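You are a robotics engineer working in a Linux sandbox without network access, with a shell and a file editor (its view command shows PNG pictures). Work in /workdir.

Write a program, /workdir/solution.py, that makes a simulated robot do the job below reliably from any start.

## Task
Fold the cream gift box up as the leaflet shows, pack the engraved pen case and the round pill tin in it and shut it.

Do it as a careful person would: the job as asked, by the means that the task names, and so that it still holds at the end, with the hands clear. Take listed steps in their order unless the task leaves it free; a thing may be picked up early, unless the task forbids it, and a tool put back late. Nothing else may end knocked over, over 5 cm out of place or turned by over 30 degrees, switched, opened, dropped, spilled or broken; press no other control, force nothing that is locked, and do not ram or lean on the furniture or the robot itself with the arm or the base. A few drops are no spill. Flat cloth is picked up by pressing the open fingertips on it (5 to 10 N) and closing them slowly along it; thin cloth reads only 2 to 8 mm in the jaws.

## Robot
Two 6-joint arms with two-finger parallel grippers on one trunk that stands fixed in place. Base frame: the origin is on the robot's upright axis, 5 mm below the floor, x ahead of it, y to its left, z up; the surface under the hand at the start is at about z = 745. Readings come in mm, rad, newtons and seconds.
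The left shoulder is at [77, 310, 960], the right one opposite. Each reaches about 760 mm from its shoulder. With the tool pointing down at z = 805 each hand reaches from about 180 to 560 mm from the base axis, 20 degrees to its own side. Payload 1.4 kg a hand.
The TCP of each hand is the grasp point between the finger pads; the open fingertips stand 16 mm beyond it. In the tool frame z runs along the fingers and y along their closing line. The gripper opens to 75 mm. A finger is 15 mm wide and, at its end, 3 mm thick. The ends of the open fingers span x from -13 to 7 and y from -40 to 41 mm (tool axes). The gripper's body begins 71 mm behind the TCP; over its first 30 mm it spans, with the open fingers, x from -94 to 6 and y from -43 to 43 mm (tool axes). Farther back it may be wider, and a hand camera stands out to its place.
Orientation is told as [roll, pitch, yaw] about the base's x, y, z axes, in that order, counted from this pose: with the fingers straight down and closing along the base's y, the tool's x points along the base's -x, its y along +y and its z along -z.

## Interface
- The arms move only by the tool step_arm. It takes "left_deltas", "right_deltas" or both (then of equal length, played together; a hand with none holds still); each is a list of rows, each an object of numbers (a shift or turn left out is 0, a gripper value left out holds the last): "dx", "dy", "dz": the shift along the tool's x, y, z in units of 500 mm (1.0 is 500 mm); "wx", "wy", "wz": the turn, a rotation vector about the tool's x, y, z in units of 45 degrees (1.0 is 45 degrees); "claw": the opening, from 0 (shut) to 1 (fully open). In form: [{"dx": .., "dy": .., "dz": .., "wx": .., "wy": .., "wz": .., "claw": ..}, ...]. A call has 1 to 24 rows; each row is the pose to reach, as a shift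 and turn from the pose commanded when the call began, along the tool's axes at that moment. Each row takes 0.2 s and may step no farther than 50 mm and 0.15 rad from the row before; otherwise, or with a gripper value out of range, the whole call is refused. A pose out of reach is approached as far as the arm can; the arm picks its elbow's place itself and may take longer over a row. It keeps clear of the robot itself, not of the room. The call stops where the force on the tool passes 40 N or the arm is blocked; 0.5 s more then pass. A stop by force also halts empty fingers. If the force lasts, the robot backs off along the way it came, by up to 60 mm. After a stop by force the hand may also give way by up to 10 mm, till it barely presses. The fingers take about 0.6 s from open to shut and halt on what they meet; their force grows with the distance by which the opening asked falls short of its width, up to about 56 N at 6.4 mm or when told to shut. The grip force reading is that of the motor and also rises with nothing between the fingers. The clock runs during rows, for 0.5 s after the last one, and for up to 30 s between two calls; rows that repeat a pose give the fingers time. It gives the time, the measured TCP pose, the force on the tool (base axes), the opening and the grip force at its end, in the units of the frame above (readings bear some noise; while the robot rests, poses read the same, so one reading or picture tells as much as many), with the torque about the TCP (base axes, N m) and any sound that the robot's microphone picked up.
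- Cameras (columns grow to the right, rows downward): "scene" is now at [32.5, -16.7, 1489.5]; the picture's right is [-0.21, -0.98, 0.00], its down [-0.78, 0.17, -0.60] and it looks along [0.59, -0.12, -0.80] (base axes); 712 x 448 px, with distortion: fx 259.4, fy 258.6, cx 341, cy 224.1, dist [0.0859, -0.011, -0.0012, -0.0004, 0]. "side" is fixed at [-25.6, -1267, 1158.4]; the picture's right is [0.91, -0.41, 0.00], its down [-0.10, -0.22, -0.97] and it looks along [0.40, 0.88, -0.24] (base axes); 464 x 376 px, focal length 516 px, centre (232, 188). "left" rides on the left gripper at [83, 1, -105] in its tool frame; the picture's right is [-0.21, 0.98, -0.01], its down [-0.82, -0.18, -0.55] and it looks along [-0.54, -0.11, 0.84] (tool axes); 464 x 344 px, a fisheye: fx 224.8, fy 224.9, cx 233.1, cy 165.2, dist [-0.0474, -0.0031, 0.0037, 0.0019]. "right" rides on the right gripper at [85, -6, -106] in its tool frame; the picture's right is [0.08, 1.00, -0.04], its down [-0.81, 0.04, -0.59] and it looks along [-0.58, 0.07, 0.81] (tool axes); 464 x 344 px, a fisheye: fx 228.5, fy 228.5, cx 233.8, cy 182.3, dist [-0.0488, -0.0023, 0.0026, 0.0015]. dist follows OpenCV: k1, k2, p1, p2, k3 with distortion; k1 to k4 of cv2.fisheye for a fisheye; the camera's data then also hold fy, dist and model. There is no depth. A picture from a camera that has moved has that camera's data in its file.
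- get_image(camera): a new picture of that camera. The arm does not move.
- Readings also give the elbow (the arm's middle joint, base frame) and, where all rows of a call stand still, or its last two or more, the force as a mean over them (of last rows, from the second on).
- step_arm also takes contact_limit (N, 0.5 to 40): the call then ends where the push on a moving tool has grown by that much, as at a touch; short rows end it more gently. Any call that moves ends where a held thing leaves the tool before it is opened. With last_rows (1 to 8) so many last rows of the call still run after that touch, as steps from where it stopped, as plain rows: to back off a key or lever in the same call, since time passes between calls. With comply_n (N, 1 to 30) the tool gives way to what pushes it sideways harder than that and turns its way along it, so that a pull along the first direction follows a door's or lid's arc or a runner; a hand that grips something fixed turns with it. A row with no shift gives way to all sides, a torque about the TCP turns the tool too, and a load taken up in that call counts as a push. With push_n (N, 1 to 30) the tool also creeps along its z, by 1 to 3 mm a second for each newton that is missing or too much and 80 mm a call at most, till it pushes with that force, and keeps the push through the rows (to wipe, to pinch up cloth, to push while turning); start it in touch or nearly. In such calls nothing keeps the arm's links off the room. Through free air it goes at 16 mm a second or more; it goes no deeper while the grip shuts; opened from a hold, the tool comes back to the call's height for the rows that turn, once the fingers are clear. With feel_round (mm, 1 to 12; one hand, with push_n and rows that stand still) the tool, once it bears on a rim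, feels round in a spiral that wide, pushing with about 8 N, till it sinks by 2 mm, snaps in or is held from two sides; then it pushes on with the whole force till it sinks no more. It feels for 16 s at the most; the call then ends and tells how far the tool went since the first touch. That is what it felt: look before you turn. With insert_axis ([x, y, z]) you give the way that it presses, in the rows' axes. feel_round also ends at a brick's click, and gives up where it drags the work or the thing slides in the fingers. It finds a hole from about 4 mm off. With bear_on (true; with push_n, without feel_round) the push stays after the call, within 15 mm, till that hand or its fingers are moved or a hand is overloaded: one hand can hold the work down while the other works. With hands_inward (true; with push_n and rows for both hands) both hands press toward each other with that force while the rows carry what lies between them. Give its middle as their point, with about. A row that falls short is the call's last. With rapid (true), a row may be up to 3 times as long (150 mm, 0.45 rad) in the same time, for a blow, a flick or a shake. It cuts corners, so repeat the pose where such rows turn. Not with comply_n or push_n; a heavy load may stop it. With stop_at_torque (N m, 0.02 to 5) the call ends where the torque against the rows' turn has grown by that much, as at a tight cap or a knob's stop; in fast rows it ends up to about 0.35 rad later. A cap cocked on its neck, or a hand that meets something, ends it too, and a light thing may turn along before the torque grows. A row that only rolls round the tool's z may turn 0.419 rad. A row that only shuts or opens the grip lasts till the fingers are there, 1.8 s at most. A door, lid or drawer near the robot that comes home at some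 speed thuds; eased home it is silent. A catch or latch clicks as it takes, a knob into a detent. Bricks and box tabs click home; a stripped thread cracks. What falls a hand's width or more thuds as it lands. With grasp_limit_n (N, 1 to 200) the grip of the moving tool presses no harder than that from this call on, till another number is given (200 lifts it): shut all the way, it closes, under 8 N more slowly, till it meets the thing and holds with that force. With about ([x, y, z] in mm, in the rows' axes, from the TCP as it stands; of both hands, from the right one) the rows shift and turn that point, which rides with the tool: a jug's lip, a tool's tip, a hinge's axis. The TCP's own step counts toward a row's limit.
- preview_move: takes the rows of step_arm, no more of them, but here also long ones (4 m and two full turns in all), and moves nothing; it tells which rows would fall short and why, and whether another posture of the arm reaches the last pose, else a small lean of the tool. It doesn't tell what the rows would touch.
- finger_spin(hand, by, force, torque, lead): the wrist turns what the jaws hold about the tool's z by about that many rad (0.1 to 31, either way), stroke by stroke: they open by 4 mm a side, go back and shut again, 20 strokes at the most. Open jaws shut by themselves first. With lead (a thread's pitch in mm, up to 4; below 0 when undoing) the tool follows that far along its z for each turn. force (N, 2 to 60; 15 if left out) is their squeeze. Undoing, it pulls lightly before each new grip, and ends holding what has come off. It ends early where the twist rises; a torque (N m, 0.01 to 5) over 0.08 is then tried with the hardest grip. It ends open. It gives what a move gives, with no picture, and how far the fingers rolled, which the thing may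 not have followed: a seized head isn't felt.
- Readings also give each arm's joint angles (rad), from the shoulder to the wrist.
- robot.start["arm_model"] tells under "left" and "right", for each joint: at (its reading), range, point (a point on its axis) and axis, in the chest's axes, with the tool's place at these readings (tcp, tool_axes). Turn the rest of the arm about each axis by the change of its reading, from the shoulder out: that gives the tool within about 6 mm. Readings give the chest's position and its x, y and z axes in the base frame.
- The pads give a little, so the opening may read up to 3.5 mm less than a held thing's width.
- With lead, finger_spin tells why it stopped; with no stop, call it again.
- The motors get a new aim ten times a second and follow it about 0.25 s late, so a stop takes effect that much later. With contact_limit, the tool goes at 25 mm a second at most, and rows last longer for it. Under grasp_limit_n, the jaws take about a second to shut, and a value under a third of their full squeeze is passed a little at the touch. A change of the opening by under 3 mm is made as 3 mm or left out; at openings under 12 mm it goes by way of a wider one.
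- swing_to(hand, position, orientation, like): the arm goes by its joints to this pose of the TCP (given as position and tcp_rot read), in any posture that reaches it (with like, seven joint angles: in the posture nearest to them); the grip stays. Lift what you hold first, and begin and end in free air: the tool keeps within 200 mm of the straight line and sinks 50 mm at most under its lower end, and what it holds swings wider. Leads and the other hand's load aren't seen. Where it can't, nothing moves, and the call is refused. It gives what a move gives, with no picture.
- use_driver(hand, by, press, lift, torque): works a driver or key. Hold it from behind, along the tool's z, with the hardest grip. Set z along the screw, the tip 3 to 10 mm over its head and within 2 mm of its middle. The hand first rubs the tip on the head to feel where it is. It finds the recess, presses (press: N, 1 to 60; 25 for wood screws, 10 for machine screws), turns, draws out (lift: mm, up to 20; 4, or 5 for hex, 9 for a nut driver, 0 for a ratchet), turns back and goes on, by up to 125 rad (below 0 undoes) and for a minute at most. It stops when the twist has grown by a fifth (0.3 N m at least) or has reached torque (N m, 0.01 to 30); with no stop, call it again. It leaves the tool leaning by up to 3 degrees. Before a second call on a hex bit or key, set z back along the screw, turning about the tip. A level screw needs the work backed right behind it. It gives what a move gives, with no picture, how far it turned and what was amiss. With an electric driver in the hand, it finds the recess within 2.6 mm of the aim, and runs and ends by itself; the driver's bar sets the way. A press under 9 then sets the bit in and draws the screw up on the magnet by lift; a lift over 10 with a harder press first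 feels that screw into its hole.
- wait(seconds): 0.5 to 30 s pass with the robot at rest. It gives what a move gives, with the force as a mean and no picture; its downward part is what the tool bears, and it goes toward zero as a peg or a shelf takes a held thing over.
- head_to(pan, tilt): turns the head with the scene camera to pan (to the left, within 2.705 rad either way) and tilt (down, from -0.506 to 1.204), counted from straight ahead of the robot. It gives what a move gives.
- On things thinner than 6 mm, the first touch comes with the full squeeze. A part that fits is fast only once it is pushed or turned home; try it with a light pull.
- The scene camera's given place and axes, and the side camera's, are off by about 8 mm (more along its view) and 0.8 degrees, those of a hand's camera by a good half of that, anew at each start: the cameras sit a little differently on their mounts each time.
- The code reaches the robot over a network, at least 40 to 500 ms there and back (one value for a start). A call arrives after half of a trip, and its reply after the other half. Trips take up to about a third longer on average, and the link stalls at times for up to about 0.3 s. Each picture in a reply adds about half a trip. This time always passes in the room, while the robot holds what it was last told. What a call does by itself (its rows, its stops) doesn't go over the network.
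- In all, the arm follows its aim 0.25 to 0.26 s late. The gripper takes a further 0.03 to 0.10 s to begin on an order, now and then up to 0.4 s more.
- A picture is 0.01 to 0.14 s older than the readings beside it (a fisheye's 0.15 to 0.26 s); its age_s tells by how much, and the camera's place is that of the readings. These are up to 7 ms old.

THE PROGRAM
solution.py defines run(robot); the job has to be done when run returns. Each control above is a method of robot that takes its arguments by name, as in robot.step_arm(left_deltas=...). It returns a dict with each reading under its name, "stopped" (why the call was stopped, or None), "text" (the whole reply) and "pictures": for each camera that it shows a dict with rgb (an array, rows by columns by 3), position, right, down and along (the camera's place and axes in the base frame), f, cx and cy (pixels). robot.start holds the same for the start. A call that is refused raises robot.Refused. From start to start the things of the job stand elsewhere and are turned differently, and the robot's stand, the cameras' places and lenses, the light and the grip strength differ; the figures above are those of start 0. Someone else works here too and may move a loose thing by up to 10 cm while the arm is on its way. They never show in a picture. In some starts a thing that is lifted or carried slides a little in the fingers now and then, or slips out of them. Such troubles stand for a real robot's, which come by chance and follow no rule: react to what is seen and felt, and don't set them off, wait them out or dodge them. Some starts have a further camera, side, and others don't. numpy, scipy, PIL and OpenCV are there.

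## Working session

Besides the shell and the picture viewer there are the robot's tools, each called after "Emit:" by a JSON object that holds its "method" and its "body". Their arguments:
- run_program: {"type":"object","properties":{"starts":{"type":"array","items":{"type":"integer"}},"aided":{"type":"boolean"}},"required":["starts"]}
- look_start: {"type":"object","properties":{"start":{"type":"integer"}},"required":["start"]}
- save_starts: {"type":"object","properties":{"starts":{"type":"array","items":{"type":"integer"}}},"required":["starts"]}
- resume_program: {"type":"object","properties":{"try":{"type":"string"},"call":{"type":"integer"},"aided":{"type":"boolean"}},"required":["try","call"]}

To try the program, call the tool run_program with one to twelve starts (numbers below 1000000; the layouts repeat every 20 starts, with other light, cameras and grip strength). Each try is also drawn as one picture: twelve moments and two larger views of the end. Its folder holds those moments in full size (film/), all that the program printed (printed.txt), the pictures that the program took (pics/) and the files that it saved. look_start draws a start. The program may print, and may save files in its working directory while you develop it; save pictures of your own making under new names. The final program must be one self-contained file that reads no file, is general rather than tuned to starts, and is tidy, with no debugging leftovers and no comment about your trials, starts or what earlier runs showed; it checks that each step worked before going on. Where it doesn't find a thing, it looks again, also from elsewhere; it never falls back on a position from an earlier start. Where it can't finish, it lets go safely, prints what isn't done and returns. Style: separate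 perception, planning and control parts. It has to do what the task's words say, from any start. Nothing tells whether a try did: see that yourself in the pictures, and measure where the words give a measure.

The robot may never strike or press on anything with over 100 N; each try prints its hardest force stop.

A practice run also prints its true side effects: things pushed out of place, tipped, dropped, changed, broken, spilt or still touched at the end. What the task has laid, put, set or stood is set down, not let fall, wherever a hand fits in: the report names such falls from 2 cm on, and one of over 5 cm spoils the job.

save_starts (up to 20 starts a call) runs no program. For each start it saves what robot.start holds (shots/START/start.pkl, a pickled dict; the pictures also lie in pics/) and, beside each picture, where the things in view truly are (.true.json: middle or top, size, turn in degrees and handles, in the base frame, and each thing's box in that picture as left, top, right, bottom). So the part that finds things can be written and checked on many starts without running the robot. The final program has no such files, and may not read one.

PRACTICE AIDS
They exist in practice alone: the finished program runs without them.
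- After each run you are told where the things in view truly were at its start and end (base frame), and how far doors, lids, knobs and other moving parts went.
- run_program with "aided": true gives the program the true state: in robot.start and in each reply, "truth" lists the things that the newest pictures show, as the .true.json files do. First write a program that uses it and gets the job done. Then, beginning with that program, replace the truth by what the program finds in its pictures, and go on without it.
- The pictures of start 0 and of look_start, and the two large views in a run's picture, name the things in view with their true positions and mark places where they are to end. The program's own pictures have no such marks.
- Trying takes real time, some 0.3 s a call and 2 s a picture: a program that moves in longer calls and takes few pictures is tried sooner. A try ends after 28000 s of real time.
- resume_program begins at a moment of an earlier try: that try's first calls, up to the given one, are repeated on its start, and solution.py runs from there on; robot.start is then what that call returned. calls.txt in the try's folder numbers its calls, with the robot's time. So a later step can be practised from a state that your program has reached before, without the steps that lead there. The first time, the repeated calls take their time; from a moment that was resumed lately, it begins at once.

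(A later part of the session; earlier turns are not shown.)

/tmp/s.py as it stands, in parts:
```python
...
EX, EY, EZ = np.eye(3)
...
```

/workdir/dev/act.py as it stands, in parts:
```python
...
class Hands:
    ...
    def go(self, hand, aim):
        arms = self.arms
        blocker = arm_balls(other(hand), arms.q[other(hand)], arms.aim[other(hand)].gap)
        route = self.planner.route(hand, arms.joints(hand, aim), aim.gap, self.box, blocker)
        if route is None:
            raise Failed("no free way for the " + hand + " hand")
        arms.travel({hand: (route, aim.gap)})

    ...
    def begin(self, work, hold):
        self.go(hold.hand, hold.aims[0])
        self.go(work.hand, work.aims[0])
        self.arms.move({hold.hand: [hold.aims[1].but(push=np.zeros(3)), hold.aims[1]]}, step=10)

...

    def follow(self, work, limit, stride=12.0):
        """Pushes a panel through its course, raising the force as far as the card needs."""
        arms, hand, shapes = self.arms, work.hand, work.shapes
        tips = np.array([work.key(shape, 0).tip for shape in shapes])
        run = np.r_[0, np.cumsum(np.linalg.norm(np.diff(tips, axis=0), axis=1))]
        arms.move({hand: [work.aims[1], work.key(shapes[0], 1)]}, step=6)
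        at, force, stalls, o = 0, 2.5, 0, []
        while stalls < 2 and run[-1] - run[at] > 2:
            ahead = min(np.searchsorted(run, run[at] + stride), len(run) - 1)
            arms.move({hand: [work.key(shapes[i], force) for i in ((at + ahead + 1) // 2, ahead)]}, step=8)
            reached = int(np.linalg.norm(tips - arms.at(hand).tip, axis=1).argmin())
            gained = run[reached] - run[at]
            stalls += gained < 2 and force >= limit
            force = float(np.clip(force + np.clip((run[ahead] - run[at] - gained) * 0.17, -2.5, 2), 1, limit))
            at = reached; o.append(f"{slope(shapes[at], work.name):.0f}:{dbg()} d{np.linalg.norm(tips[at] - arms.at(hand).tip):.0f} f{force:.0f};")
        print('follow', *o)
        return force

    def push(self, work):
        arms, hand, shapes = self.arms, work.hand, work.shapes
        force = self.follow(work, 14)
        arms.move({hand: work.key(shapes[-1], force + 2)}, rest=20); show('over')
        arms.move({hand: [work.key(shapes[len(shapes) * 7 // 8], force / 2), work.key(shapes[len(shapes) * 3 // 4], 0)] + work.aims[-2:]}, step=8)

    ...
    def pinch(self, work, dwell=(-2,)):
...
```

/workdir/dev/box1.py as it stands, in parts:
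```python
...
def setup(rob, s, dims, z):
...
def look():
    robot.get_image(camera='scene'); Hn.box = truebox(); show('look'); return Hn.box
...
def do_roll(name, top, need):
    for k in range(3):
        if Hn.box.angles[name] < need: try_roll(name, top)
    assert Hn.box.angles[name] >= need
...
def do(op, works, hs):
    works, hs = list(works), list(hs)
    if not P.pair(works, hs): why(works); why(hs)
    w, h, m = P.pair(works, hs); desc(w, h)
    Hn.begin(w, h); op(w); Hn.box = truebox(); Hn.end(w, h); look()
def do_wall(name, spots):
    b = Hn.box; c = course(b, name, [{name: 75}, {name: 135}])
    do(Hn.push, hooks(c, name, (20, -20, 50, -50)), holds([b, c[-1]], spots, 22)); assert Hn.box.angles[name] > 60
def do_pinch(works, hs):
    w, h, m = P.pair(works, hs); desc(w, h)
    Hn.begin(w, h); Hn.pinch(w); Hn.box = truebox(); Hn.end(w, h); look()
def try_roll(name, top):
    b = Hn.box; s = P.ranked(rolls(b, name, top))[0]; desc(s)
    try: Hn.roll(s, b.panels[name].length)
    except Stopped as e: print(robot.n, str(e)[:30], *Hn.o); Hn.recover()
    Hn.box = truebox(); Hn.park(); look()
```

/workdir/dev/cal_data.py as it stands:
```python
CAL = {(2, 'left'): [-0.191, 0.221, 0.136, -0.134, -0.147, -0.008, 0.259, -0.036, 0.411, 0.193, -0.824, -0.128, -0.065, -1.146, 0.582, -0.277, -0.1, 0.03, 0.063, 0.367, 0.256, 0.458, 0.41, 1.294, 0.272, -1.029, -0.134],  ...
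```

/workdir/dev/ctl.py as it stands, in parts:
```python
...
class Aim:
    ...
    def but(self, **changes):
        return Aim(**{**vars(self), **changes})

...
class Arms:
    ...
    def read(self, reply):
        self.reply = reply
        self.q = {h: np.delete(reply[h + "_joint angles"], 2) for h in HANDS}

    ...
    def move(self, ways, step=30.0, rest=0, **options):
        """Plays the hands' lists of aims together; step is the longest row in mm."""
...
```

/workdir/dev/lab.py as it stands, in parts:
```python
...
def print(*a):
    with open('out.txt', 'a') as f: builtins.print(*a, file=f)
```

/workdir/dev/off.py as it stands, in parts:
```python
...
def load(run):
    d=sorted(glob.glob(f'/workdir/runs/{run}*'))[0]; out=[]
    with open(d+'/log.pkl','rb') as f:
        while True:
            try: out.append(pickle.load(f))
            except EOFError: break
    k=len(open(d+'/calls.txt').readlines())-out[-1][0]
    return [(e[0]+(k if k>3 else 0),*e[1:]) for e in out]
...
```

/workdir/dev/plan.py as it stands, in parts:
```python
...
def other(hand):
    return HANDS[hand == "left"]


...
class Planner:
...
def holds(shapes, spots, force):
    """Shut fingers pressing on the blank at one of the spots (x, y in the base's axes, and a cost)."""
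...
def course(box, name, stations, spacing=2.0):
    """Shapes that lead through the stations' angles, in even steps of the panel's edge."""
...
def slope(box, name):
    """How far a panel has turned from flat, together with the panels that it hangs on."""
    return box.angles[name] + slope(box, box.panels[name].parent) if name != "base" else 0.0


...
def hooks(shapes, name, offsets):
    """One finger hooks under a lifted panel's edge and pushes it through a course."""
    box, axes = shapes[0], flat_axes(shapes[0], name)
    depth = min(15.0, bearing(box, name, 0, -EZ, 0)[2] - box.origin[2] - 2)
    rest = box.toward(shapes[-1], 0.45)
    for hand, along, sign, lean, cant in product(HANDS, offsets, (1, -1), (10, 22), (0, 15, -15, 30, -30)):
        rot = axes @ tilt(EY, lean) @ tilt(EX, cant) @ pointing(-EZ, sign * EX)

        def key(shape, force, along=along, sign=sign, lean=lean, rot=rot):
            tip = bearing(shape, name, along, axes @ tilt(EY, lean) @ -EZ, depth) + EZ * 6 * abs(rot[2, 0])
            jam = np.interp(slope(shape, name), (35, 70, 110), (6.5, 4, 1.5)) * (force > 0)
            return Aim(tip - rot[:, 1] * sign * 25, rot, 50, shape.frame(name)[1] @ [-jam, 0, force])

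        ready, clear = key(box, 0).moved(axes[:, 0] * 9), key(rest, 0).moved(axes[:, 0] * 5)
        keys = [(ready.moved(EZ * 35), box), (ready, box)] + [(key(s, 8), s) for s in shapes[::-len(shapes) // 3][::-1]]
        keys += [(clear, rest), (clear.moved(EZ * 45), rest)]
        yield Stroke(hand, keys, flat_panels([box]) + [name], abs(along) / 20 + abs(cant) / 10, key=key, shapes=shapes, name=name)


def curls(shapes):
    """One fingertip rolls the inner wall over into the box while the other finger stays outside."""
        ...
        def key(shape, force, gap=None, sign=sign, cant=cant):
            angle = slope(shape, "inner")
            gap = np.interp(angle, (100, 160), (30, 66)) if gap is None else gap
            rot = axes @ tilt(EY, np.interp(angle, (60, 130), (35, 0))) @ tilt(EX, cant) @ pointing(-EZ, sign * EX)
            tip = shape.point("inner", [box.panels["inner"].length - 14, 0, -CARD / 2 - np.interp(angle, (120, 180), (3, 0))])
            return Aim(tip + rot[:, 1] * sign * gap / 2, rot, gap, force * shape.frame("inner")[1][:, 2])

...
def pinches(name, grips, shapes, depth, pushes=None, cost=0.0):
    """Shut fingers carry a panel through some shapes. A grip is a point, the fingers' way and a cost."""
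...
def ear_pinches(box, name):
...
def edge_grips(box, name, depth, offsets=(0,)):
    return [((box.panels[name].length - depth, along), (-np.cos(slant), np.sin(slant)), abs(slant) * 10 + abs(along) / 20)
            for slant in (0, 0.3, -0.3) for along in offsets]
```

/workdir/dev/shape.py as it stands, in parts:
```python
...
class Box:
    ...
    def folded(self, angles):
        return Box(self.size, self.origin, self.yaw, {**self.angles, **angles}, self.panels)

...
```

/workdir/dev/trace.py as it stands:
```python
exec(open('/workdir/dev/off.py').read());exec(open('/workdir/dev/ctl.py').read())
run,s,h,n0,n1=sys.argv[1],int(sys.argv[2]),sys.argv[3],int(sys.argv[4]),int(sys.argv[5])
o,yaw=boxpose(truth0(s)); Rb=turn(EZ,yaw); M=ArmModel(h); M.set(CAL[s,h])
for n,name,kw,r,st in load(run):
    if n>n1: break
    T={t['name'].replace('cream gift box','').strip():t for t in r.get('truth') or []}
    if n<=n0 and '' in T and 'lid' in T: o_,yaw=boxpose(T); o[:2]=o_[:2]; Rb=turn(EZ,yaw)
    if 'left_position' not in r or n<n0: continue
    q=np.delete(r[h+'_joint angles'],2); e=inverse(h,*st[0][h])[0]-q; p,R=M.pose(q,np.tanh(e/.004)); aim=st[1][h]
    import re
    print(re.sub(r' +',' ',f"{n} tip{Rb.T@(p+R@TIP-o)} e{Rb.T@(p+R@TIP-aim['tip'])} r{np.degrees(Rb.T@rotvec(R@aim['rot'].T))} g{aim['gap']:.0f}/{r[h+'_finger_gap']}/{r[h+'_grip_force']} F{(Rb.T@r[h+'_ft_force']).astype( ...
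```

```bash
cd /workdir && python3 - <<'E'
p=open('dev/box1.py').read()
p=p.replace("{name: 135}])","{name: 150}])")
a=p.index('def do_pinch'); b=p.index('def try_roll')
p=p[:a]+p[b:]
open('dev/box1.py','w').write(p)
p=open('dev/act.py').read()
p=p.replace("self.follow(work, 14)","self.follow(work, 16)")
open('dev/act.py','w').write(p)
p=open('dev/plan.py').read()
p=p.replace('box.panels["inner"].length - 14','box.panels["inner"].length - 16')
open('dev/plan.py','w').write(p)
E
cat > dev/e12.py <<'E'
def run(rob):
    setup(rob, 2, (196, 163, 47), 738.6); b = look()
    for n, s in (('side+', 1), ('side-', -1)):
        if Hn.box.angles[n] < 60: do_roll(n, 34, 9); do_wall(n, [(s * u, v, 0) for u in (0, -30) for v in (-35, 0, 35)])
    for n in ('front ear+', 'front ear-', 'back ear+', 'back ear-'):
        if Hn.box.angles[n] < 60: do(Hn.pinch, ear_pinches(Hn.box, n), holds([Hn.box], [(0, -200, 0), (0, 160, 0)], 10))
    F = lambda *rows: [dict(zip(('front', 'top', 'inner'), r)) for r in rows]
    spots = [(0, v, (30 - v) / 20) for v in (30, 0, -30)]
    if slope(Hn.box, 'inner') < 40:
        do_roll('inner', 34, 9); b = Hn.box
        c = course(b, 'inner', F((8, 10, 26), (25, 13, 31), (66, 10, 28)))
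        do(Hn.push, hooks(c, 'inner', (0,)), holds([b, c[-1]], spots, 22))
    b = Hn.box
    if b.angles['inner'] < 35:
        c = [b] + [b.folded(a) for a in F((20, 20, 45), (4, 30, 60), (4, 45, 88), (30, 25, 55), (85, 15, 42), (55, 15, 42))]
        do(lambda w: Hn.pinch(w, (-2, -4)), pinches('inner', edge_grips(b, 'inner', 28), c, 28, [-f * EZ for f in (0, 4, 7, 9, 0)] + [b.rot @ [0, -4, 0], 0 * EZ]), holds(c[:1] + c[-2:], spots + [(u, -50, 5) for u in (-50, 0, 50)], 18))
    b = Hn.box; assert slope(b, 'inner') > 95
    c = course(b, 'inner', F((70, 25, 55), (72, 40, 75), (76, 50, 80)))
    do(Hn.curl, curls(c), holds([b, c[-1]], spots, 15))
E
bash dev/mk e12 034_start2 232; python3 dev/dry.py 2 2>&1 | tail -1; grep -E 'plan|why' /tmp/dry/out.txt | head -6
```

```text
TypeError: cannot unpack non-iterable NoneType object
why left 7 reach reach [179, 173, 162, 172, 96, 178, 7, 153, 113] room [(70, 'front ear-'), (38, 'front'), (32, 'front'), (31, 'front'), (25, 'side-'), (33, 'front'), (36, 'front'), (34, 'front'), (67, 'front ear-')] [ 74 107 112 145 235  92]
why right -47 reach reach [-47, -33, -40, -16, 4, -17, 1, -20, -19] room [(58, 'deck'), (27, 'inner'), (23, 'front ear-'), (30, 'inner'), (-6, 'side-'), (27, 'front ear-'), (25, 'inner'), (29, 'inner'), (67, 'front ear-')] [ 119  132   23  153  191 -208]
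why left -86 reach reach [112, 148, 162, 155, 16, 101, -86, 78, 38] room [(80, 'front ear+'), (40, 'front'), (34, 'front'), (31, 'front ear+'), (14, 'front ear+'), (33, 'front ear+'), (37, 'front'), (36, 'front'), (79, 'front ear+')] [ 65 140  49 192 215  97]
why right 25 reach reach [140, 142, 142, 142] room [(81, 'back ear-'), (42, 'back ear-'), (32, 'inner'), (42, 'back ear-')] [ 74  73 147  60 126 -78]
why right 25 reach reach [225, 215, 215, 215] room [(41, 'back ear-'), (25, 'back ear-'), (25, 'back ear-'), (25, 'back ear-')] [ 84  76 195  15 154 -10]
why right 25 reach reach [156, 159, 159, 159] room [(74, 'back ear-'), (31, 'back ear-'), (31, 'back ear-'), (31, 'back ear-')] [ 70  69 154  58 125 -81]
```

```bash
cd /workdir && sed -i 's/spots + \[(u, -50, 5) for u in (-50, 0, 50)\]/[(0, -104, 0)]/' dev/e12.py; bash dev/mk e12 034_start2 232; python3 dev/dry.py 2 2>&1 | tail -1; grep -E 'plan|why' /tmp/dry/out.txt | head -2; bash dev/mk e12 031_start2 56
```

```text
AssertionError
  plan left margin 7 reach cost 3 tip [ -0. 112.  65.] z [ 0.3 -0.1 -0.9] x [-1.  -0.  -0.3]
  plan right margin 25 reach cost 0 tip [   0. -104.    3.] z [ 0.5  0.5 -0.7] x [-0.8  0.7  0. ]
```

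Emit:
{"method": "resume_program", "body": {"try": "031_start2", "call": 56, "aided": true}}

```text
start 2: the program crashed; ended at 354 s after 74 calls; force stops 0; side effects: none; picture: runs/036_start2/film.png
truly, at the start (base frame, mm): cream gift box middle [381.0, 112.0, 740.0], turned -168.0 degrees; engraved pen case middle [459.0, -290.0, 749.0], turned 173.0 degrees; cream gift box inside top [381.0, 110.0, 742.0], turned -168.0 degrees; round pill tin middle [393.0, 386.0, 748.0], turned 4.0 degrees; cream gift box wall top middle [354.0, 241.0, 740.0], turned to -0.0 degrees (shut 90.0, open 0.0); cream gift box front wall middle [360.0, 215.0, 740.0], turned to -0.0 degrees (shut 90.0, open 0.0); cream gift box inner wall middle [349.0, 267.0, 740.0], turned to 0.0 degrees (shut 90.0, open 0.0); cream gift box left front ear middle [478.0, 242.0, 740.0], turned to -0.0 degrees (shut 90.0, open 0.0); cream gift box right front ear middle [240.0, 193.0, 740.0], turned to -0.0 degrees (shut 90.0, open 0.0); cream gift box left side middle [500.0, 136.0, 740.0], turned to 0.0 degrees (shut 90.0, open 0.0); cream gift box right side middle [262.0, 88.0, 740.0], turned to 0.0 degrees (shut 90.0, open 0.0); cream gift box back wall middle [402.0, 9.0, 740.0], turned to -0.0 degrees (shut 90.0, open 0.0); cream gift box left back ear middle [521.0, 34.0, 740.0], turned to 0.0 degrees (shut 90.0, open 0.0); cream gift box right back ear middle [283.0, -15.0, 740.0], turned to 0.0 degrees (shut 90.0, open 0.0); cream gift box lid flap middle [441.0, -182.0, 740.0], turned to 0.0 degrees (shut 90.0, open 0.0); cream gift box lid middle [422.0, -89.0, 740.0], turned to 0.0 degrees (shut 90.0, open 0.0)
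truly, at the end (base frame, mm): cream gift box middle [397.0, 82.0, 740.0], turned -176.0 degrees; engraved pen case middle [459.0, -290.0, 749.0], turned 173.0 degrees; cream gift box inside top [397.0, 80.0, 742.0], turned -176.0 degrees; round pill tin middle [393.0, 386.0, 748.0], turned 4.0 degrees; cream gift box inner wall middle [385.0, 240.0, 740.0], turned to -0.0 degrees (shut 90.0, open 0.0); cream gift box lid flap middle [420.0, -218.0, 740.0], turned to 0.0 degrees (shut 90.0, open 0.0); cream gift box left front ear middle [491.0, 197.0, 763.0], turned to -1.1 degrees (shut 90.0, open 0.0); cream gift box wall top middle [387.0, 213.0, 740.0], turned to 0.0 degrees (shut 90.0, open 0.0); cream gift box front wall middle [389.0, 187.0, 740.0], turned to 0.1 degrees (shut 90.0, open 0.0)
truly, parts that move: cream gift box wall top turns from 90 (shut) to 0 (open) degrees: -0 at the start, -0 to -0 on the way, 0 at the end; cream gift box front wall turns from 90 (shut) to 0 (open) degrees: -0 at the start, -0 to 0.5 on the way, 0.1 at the end; cream gift box inner wall turns from 90 (shut) to 0 (open) degrees: 0 at the start, 0 to 0 on the way, -0 at the end; cream gift box left front ear turns from 90 (shut) to 0 (open) degrees: -0 at the start, -9 to -0 on the way, -1.1 at the end; cream gift box right front ear turns from 90 (shut) to 0 (open) degrees: -0 at the start, -0 to -0 on the way, 0 at the end; cream gift box left side turns from 90 (shut) to 0 (open) degrees: 0 at the start, 0 to 138.8 on the way, 82.3 at the end; cream gift box right side turns from 90 (shut) to 0 (open) degrees: 0 at the start, 0 to 42.7 on the way, 18.8 at the end; cream gift box back wall turns from 90 (shut) to 0 (open) degrees: -0 at the start, -0 to -0 on the way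, 0 at the end
Traceback (most recent call last):
  File "solution.py", line 890, in run
    if Hn.box.angles[n] < 60: do_roll(n, 34, 9); do_wall(n, [(s * u, v, 0) for u in (0, -30) for v in (-35, 0, 35)])
                                                 ~~~~~~~^^^^^^^^^^^^^^^^^^^^^^^^^^^^^^^^^^^^^^^^^^^^^^^^^^^^^^^^^^^^
  File "solution.py", line 881, in do_wall
    do(Hn.push, hooks(c, name, (20, -20, 50, -50)), holds([b, c[-1]], spots, 22)); assert Hn.box.angles[name] > 60
                                                                                          ^^^^^^^^^^^^^^^^^^^^^^^^
AssertionError
```

```bash
cd /workdir && bash dev/out | grep -vE 'plan|(turn|pinch) #[0-9]+ (fe|be|side)' | cut -c1-900
```

```text
== 036_start2
look #57 side+=15 box=(386,77,740,6,0)
follow 19:side+=23 box=(388,78,740,6,0) d3 f4; 23:side+=27 d3 f6; 25:side+=29 d3 f7; 32:side+=34 d4 f9; 36:side+=40 d4 f10; 43:side+=44 d5 f11; 53:side+=55 d6 f12; 69:side+=70 d8 f12; 84:side+=84 d14 f12; 118:side+=115 d14 f10; 141:side+=135 d13 f10; 143:fe+=-3 be+=-3 d14 f11; 145: d14 f11; 145:side+=137 d14 f12; 145:fe+=-6 be+=-5 d14 f12; 145: d14 f13; 150:fe+=-8 be+=-8 d14 f13;
over #81 side+=139
look #88 fe+=-1 side+=82 be+=-1
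roll 102 -3.1:1.1 (51.7, 0) (48.6, 0) (45.9, 2) (42.5, 4) -3.9:0.9 -4.7:0.7 -4.7:0.7 -4.3:1.1 (42.2, 16) (8, 42.2, 16, 'side-=12') (20, 42.2, 15, 'side-=23') (34, 42.2, 14, 'side-=37')
look #108 side-=15
follow 35:side-=29 box=(392,80,740,6,0) d6 f2; 42:side-=33 d10 f3; 46:side-=38 d11 f5; 53:box=(396,81,740,5,0) d13 f6; 57:side-=43 d13 f7; 111:side-=19 d11 f5; 145: d10 f3; 150: d11 f3;
over #123 
look #130 
```

```bash
cd /workdir && grep plan runs/036_start2/out.txt | tail -2;  python3 dev/trace.py 036_start2 2 left 112 121; python3 dev/trace.py 036_start2 2 right 112 121 | sed -n '1p;4p;8p'
```

```text
  plan left margin 10 deck cost 4 tip [-126.   20.    9.] z [ 0.2 -0.5 -0.9] x [ 0.1  0.9 -0.5]
  plan right margin 19 back ear+ cost 0 tip [0. 0. 3.] z [ 0.1  0.7 -0.7] x [-1.   0.1  0. ]
112 tip[-128.7 22.8 41.8] e[-2.3 2.7 -2.5] r[0.5 0.5 -0.3] g50/50.0/0.0 F[0 0 1] T[3 3 4] [0. 0.]
113 tip[-128.7 22.8 41.8] e[-2.3 2.7 -2.5] r[0.5 0.5 -0.3] g50/50.0/0.0 F[0 0 1] T[3 0 7] [1. 1.]
114 tip[-114. 23.4 9.3] e[3.4 3.4 -0. ] r[1.2 -0.3 0.5] g50/50.3/2.1 F[-7 1 2] T[-1 2 6] [2. 1.]
115 tip[-107.9 24.7 21.6] e[4.9 4.7 0.4] r[1.2 -0.7 0.5] g50/50.3/1.8 F[-3 -1 -4] T[-11 1 0] [4. 1.]
116 tip[-106.8 30. 27.4] e[-4.2 10. -6.5] r[2.2 1. 0.5] g50/50.3/1.8 F[-4 -1 -5] T[-8 -4 2] [4. 1.]
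117 tip[-103.8 30.6 30.8] e[-5.5 10.6 -6.5] r[2.3 1.6 0.4] g50/50.3/2.0 F[-4 -1 -5] T[-8 1 5] [5. 1.]
118 tip[-99.8 32.5 33.3] e[-4.5 12.5 -5.9] r[3. 1.4 0.7] g50/50.0/1.8 F[-3 -1 -4] T[-8 10 3] [8. 1.]
119 tip[-97. 33.1 35.8] e[-6.6 13.1 -5.9] r[3.4 1.7 0.8] g50/50.3/2.7 F[-7 -1 -2] T[0 6 11] [8. 2.]
120 tip[-58.4 27.9 50.7] e[28.6 7.9 7.7] r[2. -4.8 2.4] g50/50.0/0.2 F[-1 0 0] T[4 9 3] [9. 2.]
121 tip[-44.1 29.9 30.8] e[6. 9.9 -6.4] r[2.2 -1. 1.4] g50/50.0/0.0 F[-3 1 1] T[3 0 2] [9. 2.]
112 tip[-2.2 -19.3 54.5] e[0.1 1.9 0.3] r[-0.1 -0. 0.2] g0/0.0/45.8 F[0 0 1] T[-3 -4 -1] [0. 0.]
115 tip[2.5 -1.9 -2.7] e[2.5 -1.9 -5.7] r[-0.1 -0.4 -0.6] g0/0.0/44.8 F[-2 -5 25] T[2 9 3] [4. 1.]
119 tip[6.9 -0.7 -2.6] e[6.9 -0.7 -5.7] r[0.4 -1.5 -0.8] g0/0.0/45.2 F[-2 -3 21] T[8 17 2] [8. 2.]
```

```bash
cd /workdir && python3 - <<'E'
p=open('dev/plan.py').read()
p=p.replace("(6.5, 4, 1.5)","(12 - lean / 5, 5, 1.5)").replace("(1, -1), (10, 22), (0, 15, -15, 30, -30)","(1, -1), (10, 18, 26), (0, 15, -15, 30, -30)").replace("abs(along) / 20 + abs(cant) / 10, key","abs(along) / 20 + abs(cant) / 10 + (26 - lean) / 2, key")
open('dev/plan.py','w').write(p)
p=open('dev/act.py').read()
p=p.replace('''        self.go(hold.hand, hold.aims[0])
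''','''        self.hold = hold
        self.go(hold.hand, hold.aims[0])
''')
p=p.replace('''    def follow(self, work, limit, stride=12.0):''','''    def braced(self, hand, aims, **options):
        """Moves the working hand while the holding hand takes up a share of its sideways push."""
        held = self.hold.aims[1]
        self.arms.move({hand: aims, other(hand): [held.but(push=held.push - aim.push * [0.55, 0.55, 0]) for aim in aims]}, **options)

    def follow(self, work, limit, stride=10.0):''')
p=p.replace("arms.move({hand: [work.aims[1], work.key(shapes[0], 1)]}, step=6)","self.braced(hand, [work.aims[1], work.key(shapes[0], 0), work.key(shapes[0], 1)], step=6)")
p=p.replace("arms.move({hand: [work.key(shapes[i], force) for i in ((at + ahead + 1) // 2, ahead)]}, step=8)","self.braced(hand, [work.key(shapes[i], force) for i in ((at + ahead + 1) // 2, ahead)], step=8)")
p=p.replace("arms.move({hand: work.key(shapes[-1], force + 2)}, rest=20)","self.braced(hand, [work.key(shapes[-1], force + 2)], rest=20)")
p=p.replace("arms.move({hand: [work.key(shapes[len(shapes) * 7 // 8], force / 2), work.key(shapes[len(shapes) * 3 // 4], 0)] + work.aims[-2:]}, step=8)","self.braced(hand, [work.key(shapes[len(shapes) * 7 // 8], force / 2), work.key(shapes[len(shapes) * 3 // 4], 0)] + work.aims[-2:], step=8)")
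open('dev/act.py','w').write(p)
p=open('dev/box1.py').read()
p=p.replace("{name: 150}])","{name: 144}])")
open('dev/box1.py','w').write(p)
E
bash dev/mk e12 036_start2 108
```

```text
(no output)
```

Emit:
{"method": "resume_program", "body": {"try": "036_start2", "call": 108, "aided": true}}

```text
start 2: the program ran to its end; ended at 941 s after 223 calls; force stops 0; side effects: none; picture: runs/037_start2/film.png
truly, at the start (base frame, mm): cream gift box middle [381.0, 112.0, 740.0], turned -168.0 degrees; engraved pen case middle [459.0, -290.0, 749.0], turned 173.0 degrees; cream gift box inside top [381.0, 110.0, 742.0], turned -168.0 degrees; round pill tin middle [393.0, 386.0, 748.0], turned 4.0 degrees; cream gift box wall top middle [354.0, 241.0, 740.0], turned to -0.0 degrees (shut 90.0, open 0.0); cream gift box front wall middle [360.0, 215.0, 740.0], turned to -0.0 degrees (shut 90.0, open 0.0); cream gift box inner wall middle [349.0, 267.0, 740.0], turned to 0.0 degrees (shut 90.0, open 0.0); cream gift box left front ear middle [478.0, 242.0, 740.0], turned to -0.0 degrees (shut 90.0, open 0.0); cream gift box right front ear middle [240.0, 193.0, 740.0], turned to -0.0 degrees (shut 90.0, open 0.0); cream gift box left side middle [500.0, 136.0, 740.0], turned to 0.0 degrees (shut 90.0, open 0.0); cream gift box right side middle [262.0, 88.0, 740.0], turned to 0.0 degrees (shut 90.0, open 0.0); cream gift box back wall middle [402.0, 9.0, 740.0], turned to -0.0 degrees (shut 90.0, open 0.0); cream gift box left back ear middle [521.0, 34.0, 740.0], turned to 0.0 degrees (shut 90.0, open 0.0); cream gift box right back ear middle [283.0, -15.0, 740.0], turned to 0.0 degrees (shut 90.0, open 0.0); cream gift box lid flap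 middle [441.0, -182.0, 740.0], turned to 0.0 degrees (shut 90.0, open 0.0); cream gift box lid middle [422.0, -89.0, 740.0], turned to 0.0 degrees (shut 90.0, open 0.0)
truly, at the end (base frame, mm): cream gift box middle [395.0, 84.0, 740.0], turned -175.0 degrees; engraved pen case middle [459.0, -290.0, 749.0], turned 173.0 degrees; cream gift box inside top [395.0, 82.0, 742.0], turned -175.0 degrees; round pill tin middle [393.0, 386.0, 748.0], turned 4.0 degrees; cream gift box wall top middle [385.0, 195.0, 780.0], turned to 27.5 degrees (shut 90.0, open 0.0); cream gift box inner wall middle [387.0, 174.0, 792.0], turned to 79.3 degrees (shut 90.0, open 0.0); cream gift box lid flap middle [422.0, -215.0, 740.0], turned to 0.0 degrees (shut 90.0, open 0.0); cream gift box front wall middle [387.0, 180.0, 759.0], turned to 51.9 degrees (shut 90.0, open 0.0); cream gift box left front ear middle [460.0, 173.0, 767.0], turned to 81.7 degrees (shut 90.0, open 0.0); cream gift box right front ear middle [314.0, 161.0, 769.0], turned to 79.0 degrees (shut 90.0, open 0.0)
truly, parts that move: cream gift box wall top turns from 90 (shut) to 0 (open) degrees: -0 at the start, -1.1 to 55.9 on the way, 27.5 at the end; cream gift box front wall turns from 90 (shut) to 0 (open) degrees: -0 at the start, -0.6 to 90.7 on the way, 51.9 at the end; cream gift box inner wall turns from 90 (shut) to 0 (open) degrees: 0 at the start, 0 to 135.8 on the way, 79.3 at the end; cream gift box left front ear turns from 90 (shut) to 0 (open) degrees: -0 at the start, -9 to 133.7 on the way, 81.7 at the end; cream gift box right front ear turns from 90 (shut) to 0 (open) degrees: -0 at the start, -2 to 134 on the way, 79 at the end; cream gift box left side turns from 90 (shut) to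 0 (open) degrees: 0 at the start, 0 to 138.8 on the way, 82.7 at the end; cream gift box right side turns from 90 (shut) to 0 (open) degrees: 0 at the start, 0 to 135.3 on the way, 79.1 at the end; cream gift box back wall turns from 90 (shut) to 0 (open) degrees: -0 at the start, -1 to 3.6 on the way, 0 at the end
```

```bash
cd /workdir && bash dev/out | grep -vE 'plan|(turn|pinch) #[0-9]+ (fe|be|side)' | cut -c1-900
```

```text
== 037_start2
look #109 side+=82 side-=15 box=(388,79,740,6,0)
follow 31:side-=28 d5 f2; 40:side-=35 box=(391,81,740,5,0) d7 f3; 44:side-=39 d12 f4; 48:side-=42 box=(392,83,740,5,0) d12 f5; 55:side-=48 d13 f6; 62:side-=53 d13 f7; 71:side-=62 d13 f8; 86:side-=78 d13 f8; 102:side-=89 d13 f8; 117:side-=102 d15 f8; 137:side-=120 d16 f8; 144:side-=134 d16 f8;
over #128 fe-=-2 be-=-2
look #135 side-=79
look #149 fe+=76 side+=83
look #164 fe-=76 side-=79 box=(392,83,740,5,0)
look #180 side+=83 be+=75
look #197 side-=79 be-=75
roll 211 -3.1:0.5 -2.2:1.2 (51, 0) (47.9, 0) (46.2, 8) (42.8, 3) -3.0:0.8 -3.8:0.6 -3.8:0.6 -3.4:1 (40.5, 14) (8, 40.5, 14, 'inner=11') (20, 40.5, 14, 'inner=18', 'top=5') (28, 40.5, 14, 'inner=24', 'fe+=78')
look #216 inner=7 fe+=75 top=-1 box=(391,81,740,5,0)
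roll 233 -3.1:0.1 -2.2:0.2 -1.3:0.5 -0.4:1.1 (51.7, 0) (47.6, 0) (45.9, 6) (42.5, 4, 'inner=9') -1.2:1 -2.0:0.8 -2.8:0.5 -2.8:0.5 -2.4:0.9 (41.5, 12) (8, 41.5, 11, 'inner=16') (20, 29.2, 0, 'inner=7') (28, 25.8, 0, 'fe+=79')
look #238 fe+=76
roll 254 -3.1:0.2 -2.2:0.9 (51, 0) (47.9, 0) (45.6, 3) (42.5, 6, 'inner=9') -3.0:0.9 -3.8:0.8 -4.6:0.3 -4.6:0.3 -4.2:0.6 -3.7:0.8 (41.1, 13) (8, 41.1, 13, 'inner=18') (20, 41.1, 13, 'inner=26', 'top=4') (28, 41.1, 12, 'inner=33', 'fe+=80', 'top=6')
look #259 inner=14 fe+=75 top=0 box=(391,79,740,5,0)
follow 34:inner=23 top=7 front=10 d14 f1; 45:front=17 d13 f1; 52:front=20 d11 f1; 56:front=25 d10 f2; 63:front=29 d10 f2; 68:front=33 d8 f3; 72:front=37 d9 f4; 76:front=42 side+=81 d9 f5; 82:fe+=78 front=48 d9 f5; 88:fe+=80 front=55 fe-=78 side+=78 side-=76 d9 f5; 95:fe+=82 front=62 fe-=80 d8 f5; 102:fe+=84 front=70 fe-=83 d9 f5; 104:front=72 d8 f5;
over #278 fe+=86 front=75 fe-=85
look #284 inner=15 fe+=76 top=1 front=41 fe-=76
pinch #290 box=(393,81,740,5,0) | l e[0.9 0.3 -1.3] f[-0.5 0.3 0.5] g2.0/58
turn #291 inner=47 top=12 front=25 | l e[1.8 0.4 0.7] f[0.5 -0.3 -5.9] g2.0/59
turn #292 inner=77 front=5 | l e[0.9 3.6 -4.4] f[-2.6 -0 -1 ] g2.0/58
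turn #293 inner=124 top=10 | l e[-0.2 4 -5.3] f[-1.3 -1.3 -6.6] g2.0/59
turn #294 inner=77 top=3 front=29 box=(393,81,742,5,1) | l e[1.9 4.3 -0.3] f[-0.8 -0.7 1 ] g2.0/59
turn #295 inner=58 fe+=87 front=80 fe-=86 side+=76 side-=74 back=4 box=(393,81,745,5,4) | l e[0.7 4.3 8.7] f[1.8 -5.7 -2.9] g2.0/59
look #303 inner=60 fe+=75 front=43 box=(393,81,740,5,0)
follow 125:inner=73 front=52 box=(395,83,740,5,0) d3 f2; 140:inner=81 fe+=79 front=59 fe-=78 d3 f2; 156:inner=90 fe+=81 top=4 front=62 fe-=80 d3 f2; 164:front=66 fe-=85 d3 f3; 171:fe+=84 front=70 fe-=90 d4 f4; 175:fe+=90 front=74 fe-=96 d8 f5; 181:inner=92 fe+=95 front=77 fe-=101 d10 f6; 183:fe+=98 front=80 fe-=105 side-=76 d11 f8; 198:inner=101 fe+=95 side+=83 side-=84 d9 f8; 206:inner=114 fe+=88 top=6 front=78 fe-=88 side+=88 side-=88 d6 f8;
sq #319 inner=134 fe+=90 top=8 front=90 fe-=90 | l e[-3.7 4.4 -11 ] f[-0.6 0.4 -6.8] g22.4/2
sq #320 inner=136 | l e[-3.5 3.3 -9.1] f[-0.5 0.4 -7.3] g22.4/3
sq #321 top=12 | l e[-4.1 3.1 -4.8] f[0.8 -0.5 -11.3] g21.1/11
sq #322 inner=134 top=21 | l e[-3.9 4.5 -1.8] f[1.4 -1.1 -14.1] g18.0/20
sq #323 inner=132 top=28 | l e[-4.1 2.5 1.3] f[2.1 -1.5 -16.3] g16.0/22
sq #324 inner=127 top=43 | l e[-4.2 2.4 2.2] f[2.3 -1.5 -17.4] g11.6/23
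shut #325 inner=123 top=56 side+=90 side-=90 | l e[-3.6 3.1 1.8] f[2.1 -1.4 -4.8] g8.2/59
off #326 inner=79 fe+=82 top=28 front=52 fe-=79 side+=83 side-=79
look #331 
```

```bash
cd /workdir && python3 dev/trace.py 037_start2 2 left 290 296; python3 dev/trace.py 037_start2 2 left 316 325;  python3 dev/trace.py 037_start2 2 left 140 144; python3 - <<'E'
exec(open('/workdir/dev/off.py').read())
L=load('037_start2')
for e in L:
    if e[0]==325:
        for t in e[3]['truth']:
            if any(k in t['name'] for k in ('inner','wall top','front wall','flap')) or t['name']=='cream gift box': print({k:v for k,v in t.items() if k!='box'})
E
```

```text
290 tip[-0.2 131. 51.1] e[0.9 0.3 -1.3] r[0.1 0.1 0.2] g0/2.0/58.5 F[-2 2 1] T[-5 -5 -9] [0. 0.]
291 tip[0.8 131.7 40.9] e[1.8 0.4 0.7] r[-0.3 0. 0.3] g0/2.0/58.6 F[-1 3 4] T[-20 8 -6] [0. 0.]
292 tip[-0.1 135.1 22.5] e[0.9 3.6 -4.4] r[0.4 0.1 0.5] g0/2.0/58.5 F[-1 2 4] T[-10 5 -8] [0. 0.]
293 tip[-1.2 122.1 16.9] e[-0.2 4. -5.3] r[0.6 0.1 0.4] g0/2.0/59.4 F[1 3 4] T[2 -8 -12] [0. 0.]
294 tip[0.9 122.9 47.4] e[1.9 4.3 -0.3] r[0.6 -0.2 0.5] g0/2.0/58.8 F[1 -2 0] T[1 -1 2] [0. 0.]
295 tip[-0.4 73.2 74.7] e[0.7 4.3 8.7] r[1.2 0. -0. ] g0/2.0/58.7 F[-1 7 0] T[7 -4 8] [0. 0.]
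296 tip[0.7 105.9 64.1] e[1.7 3.1 0.8] r[0.7 -0.3 0.3] g0/2.0/59.0 F[3 -2 0] T[5 -9 6] [0. 0.]
316 tip[-4. 83.6 53.3] e[-1.5 -8.9 9.9] r[-2. 0.2 0. ] g66/66.6/1.4 F[-1 -2 11] T[-25 7 -4] [0. 0.]
317 tip[-4. 84.4 46.1] e[-1.5 -7.9 3.7] r[-1.6 0.4 0.1] g66/66.6/0.5 F[0 -1 9] T[-33 10 0] [0. 0.]
318 tip[-4.6 86.9 37.2] e[-2.1 -5.2 -3.1] r[-0.9 0.4 0. ] g66/66.6/1.3 F[-1 -3 7] T[-24 7 3] [0. 0.]
319 tip[-6.2 74.6 29.3] e[-3.8 4.4 -11. ] r[0.7 1.2 0.3] g22/22.4/1.9 F[-2 2 5] T[-17 -1 -6] [0. 1.]
320 tip[-5.9 73.6 24.9] e[-3.5 3.3 -9.1] r[0.6 1. 0.3] g22/22.4/2.6 F[2 0 6] T[-7 6 -4] [0. 1.]
321 tip[-6.6 74.1 23.6] e[-4.1 3. -4.8] r[0.8 1.1 0.2] g20/21.1/11.0 F[-1 0 9] T[-14 -10 3] [0. 1.]
322 tip[-6.4 76.9 21.9] e[-3.9 4.4 -1.8] r[0.5 1.3 0.6] g18/18.0/19.7 F[-2 0 13] T[-4 -12 13] [0. 1.]
323 tip[-6.5 76.8 21.4] e[-4.1 2.5 1.3] r[0.7 1.2 0.4] g14/16.0/22.1 F[1 -1 13] T[-9 1 12] [0. 1.]
324 tip[-6.7 78.8 20.1] e[-4.2 2.4 2.2] r[0.3 1.4 0.5] g10/11.6/22.6 F[0 0 12] T[-11 10 4] [0. 1.]
325 tip[-6. 79.7 19.7] e[-3.6 3.1 1.8] r[0.4 1.2 0.3] g0/8.2/58.9 F[0 0 2] T[23 6 0] [0. 1.]
140 tip[100.9 124.3 26.3] e[-0.4 -1.5 -1.6] r[-0.5 0.1 -0.4] g0/2.0/59.2 F[-2 2 0] T[-18 5 4] [0. 0.]
141 tip[68.7 111.3 29.1] e[2. -0.5 -0.6] r[-0.4 -0.2 -0.3] g0/2.0/58.7 F[0 0 0] T[7 -12 -7] [0. 0.]
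142 tip[56. 79.4 29.6] e[3.2 1.3 -0.8] r[-0.1 -0.5 0.1] g0/2.0/58.5 F[0 1 0] T[1 -4 -8] [0. 0.]
143 tip[68.3 48.9 29.1] e[2.1 3.9 -0.6] r[0.6 0. -0. ] g0/2.0/58.7 F[-3 3 0] T[5 -3 -5] [0. 0.]
144 tip[57.2 87.8 29.9] e[3.7 1.4 -0.5] r[0.1 -0.7 0.2] g0/2.0/59.1 F[5 -1 -2] T[7 6 8] [0. 0.]
{'name': 'cream gift box', 'centre': [395.0, 84.0, 740.0], 'size': [196.0, 163.0, 3.0], 'yaw': -175.0, 'tilt': 0, 'foot_top_z': [739.0, 742.0]}
{'name': 'cream gift box inner wall', 'centre': [388.0, 159.0, 768.0], 'handles': [[388.0, 159.0, 753.0]], 'moves': 'turns', 'axis': [1.0, 0.09, 0.0], 'pivot': [388.0, 159.0, 791.0], 'now': 123.2, 'shut_open': [90.0, 0.0]}
{'name': 'cream gift box wall top', 'centre': [388.0, 162.0, 789.0], 'moves': 'turns', 'axis': [1.0, 0.09, 0.0], 'pivot': [388.0, 164.0, 787.0], 'now': 55.9, 'shut_open': [90.0, 0.0]}
{'name': 'cream gift box front wall', 'centre': [388.0, 165.0, 764.0], 'moves': 'turns', 'axis': [1.0, 0.09, 0.0], 'pivot': [388.0, 165.0, 740.0], 'now': 90.7, 'shut_open': [90.0, 0.0]}
```

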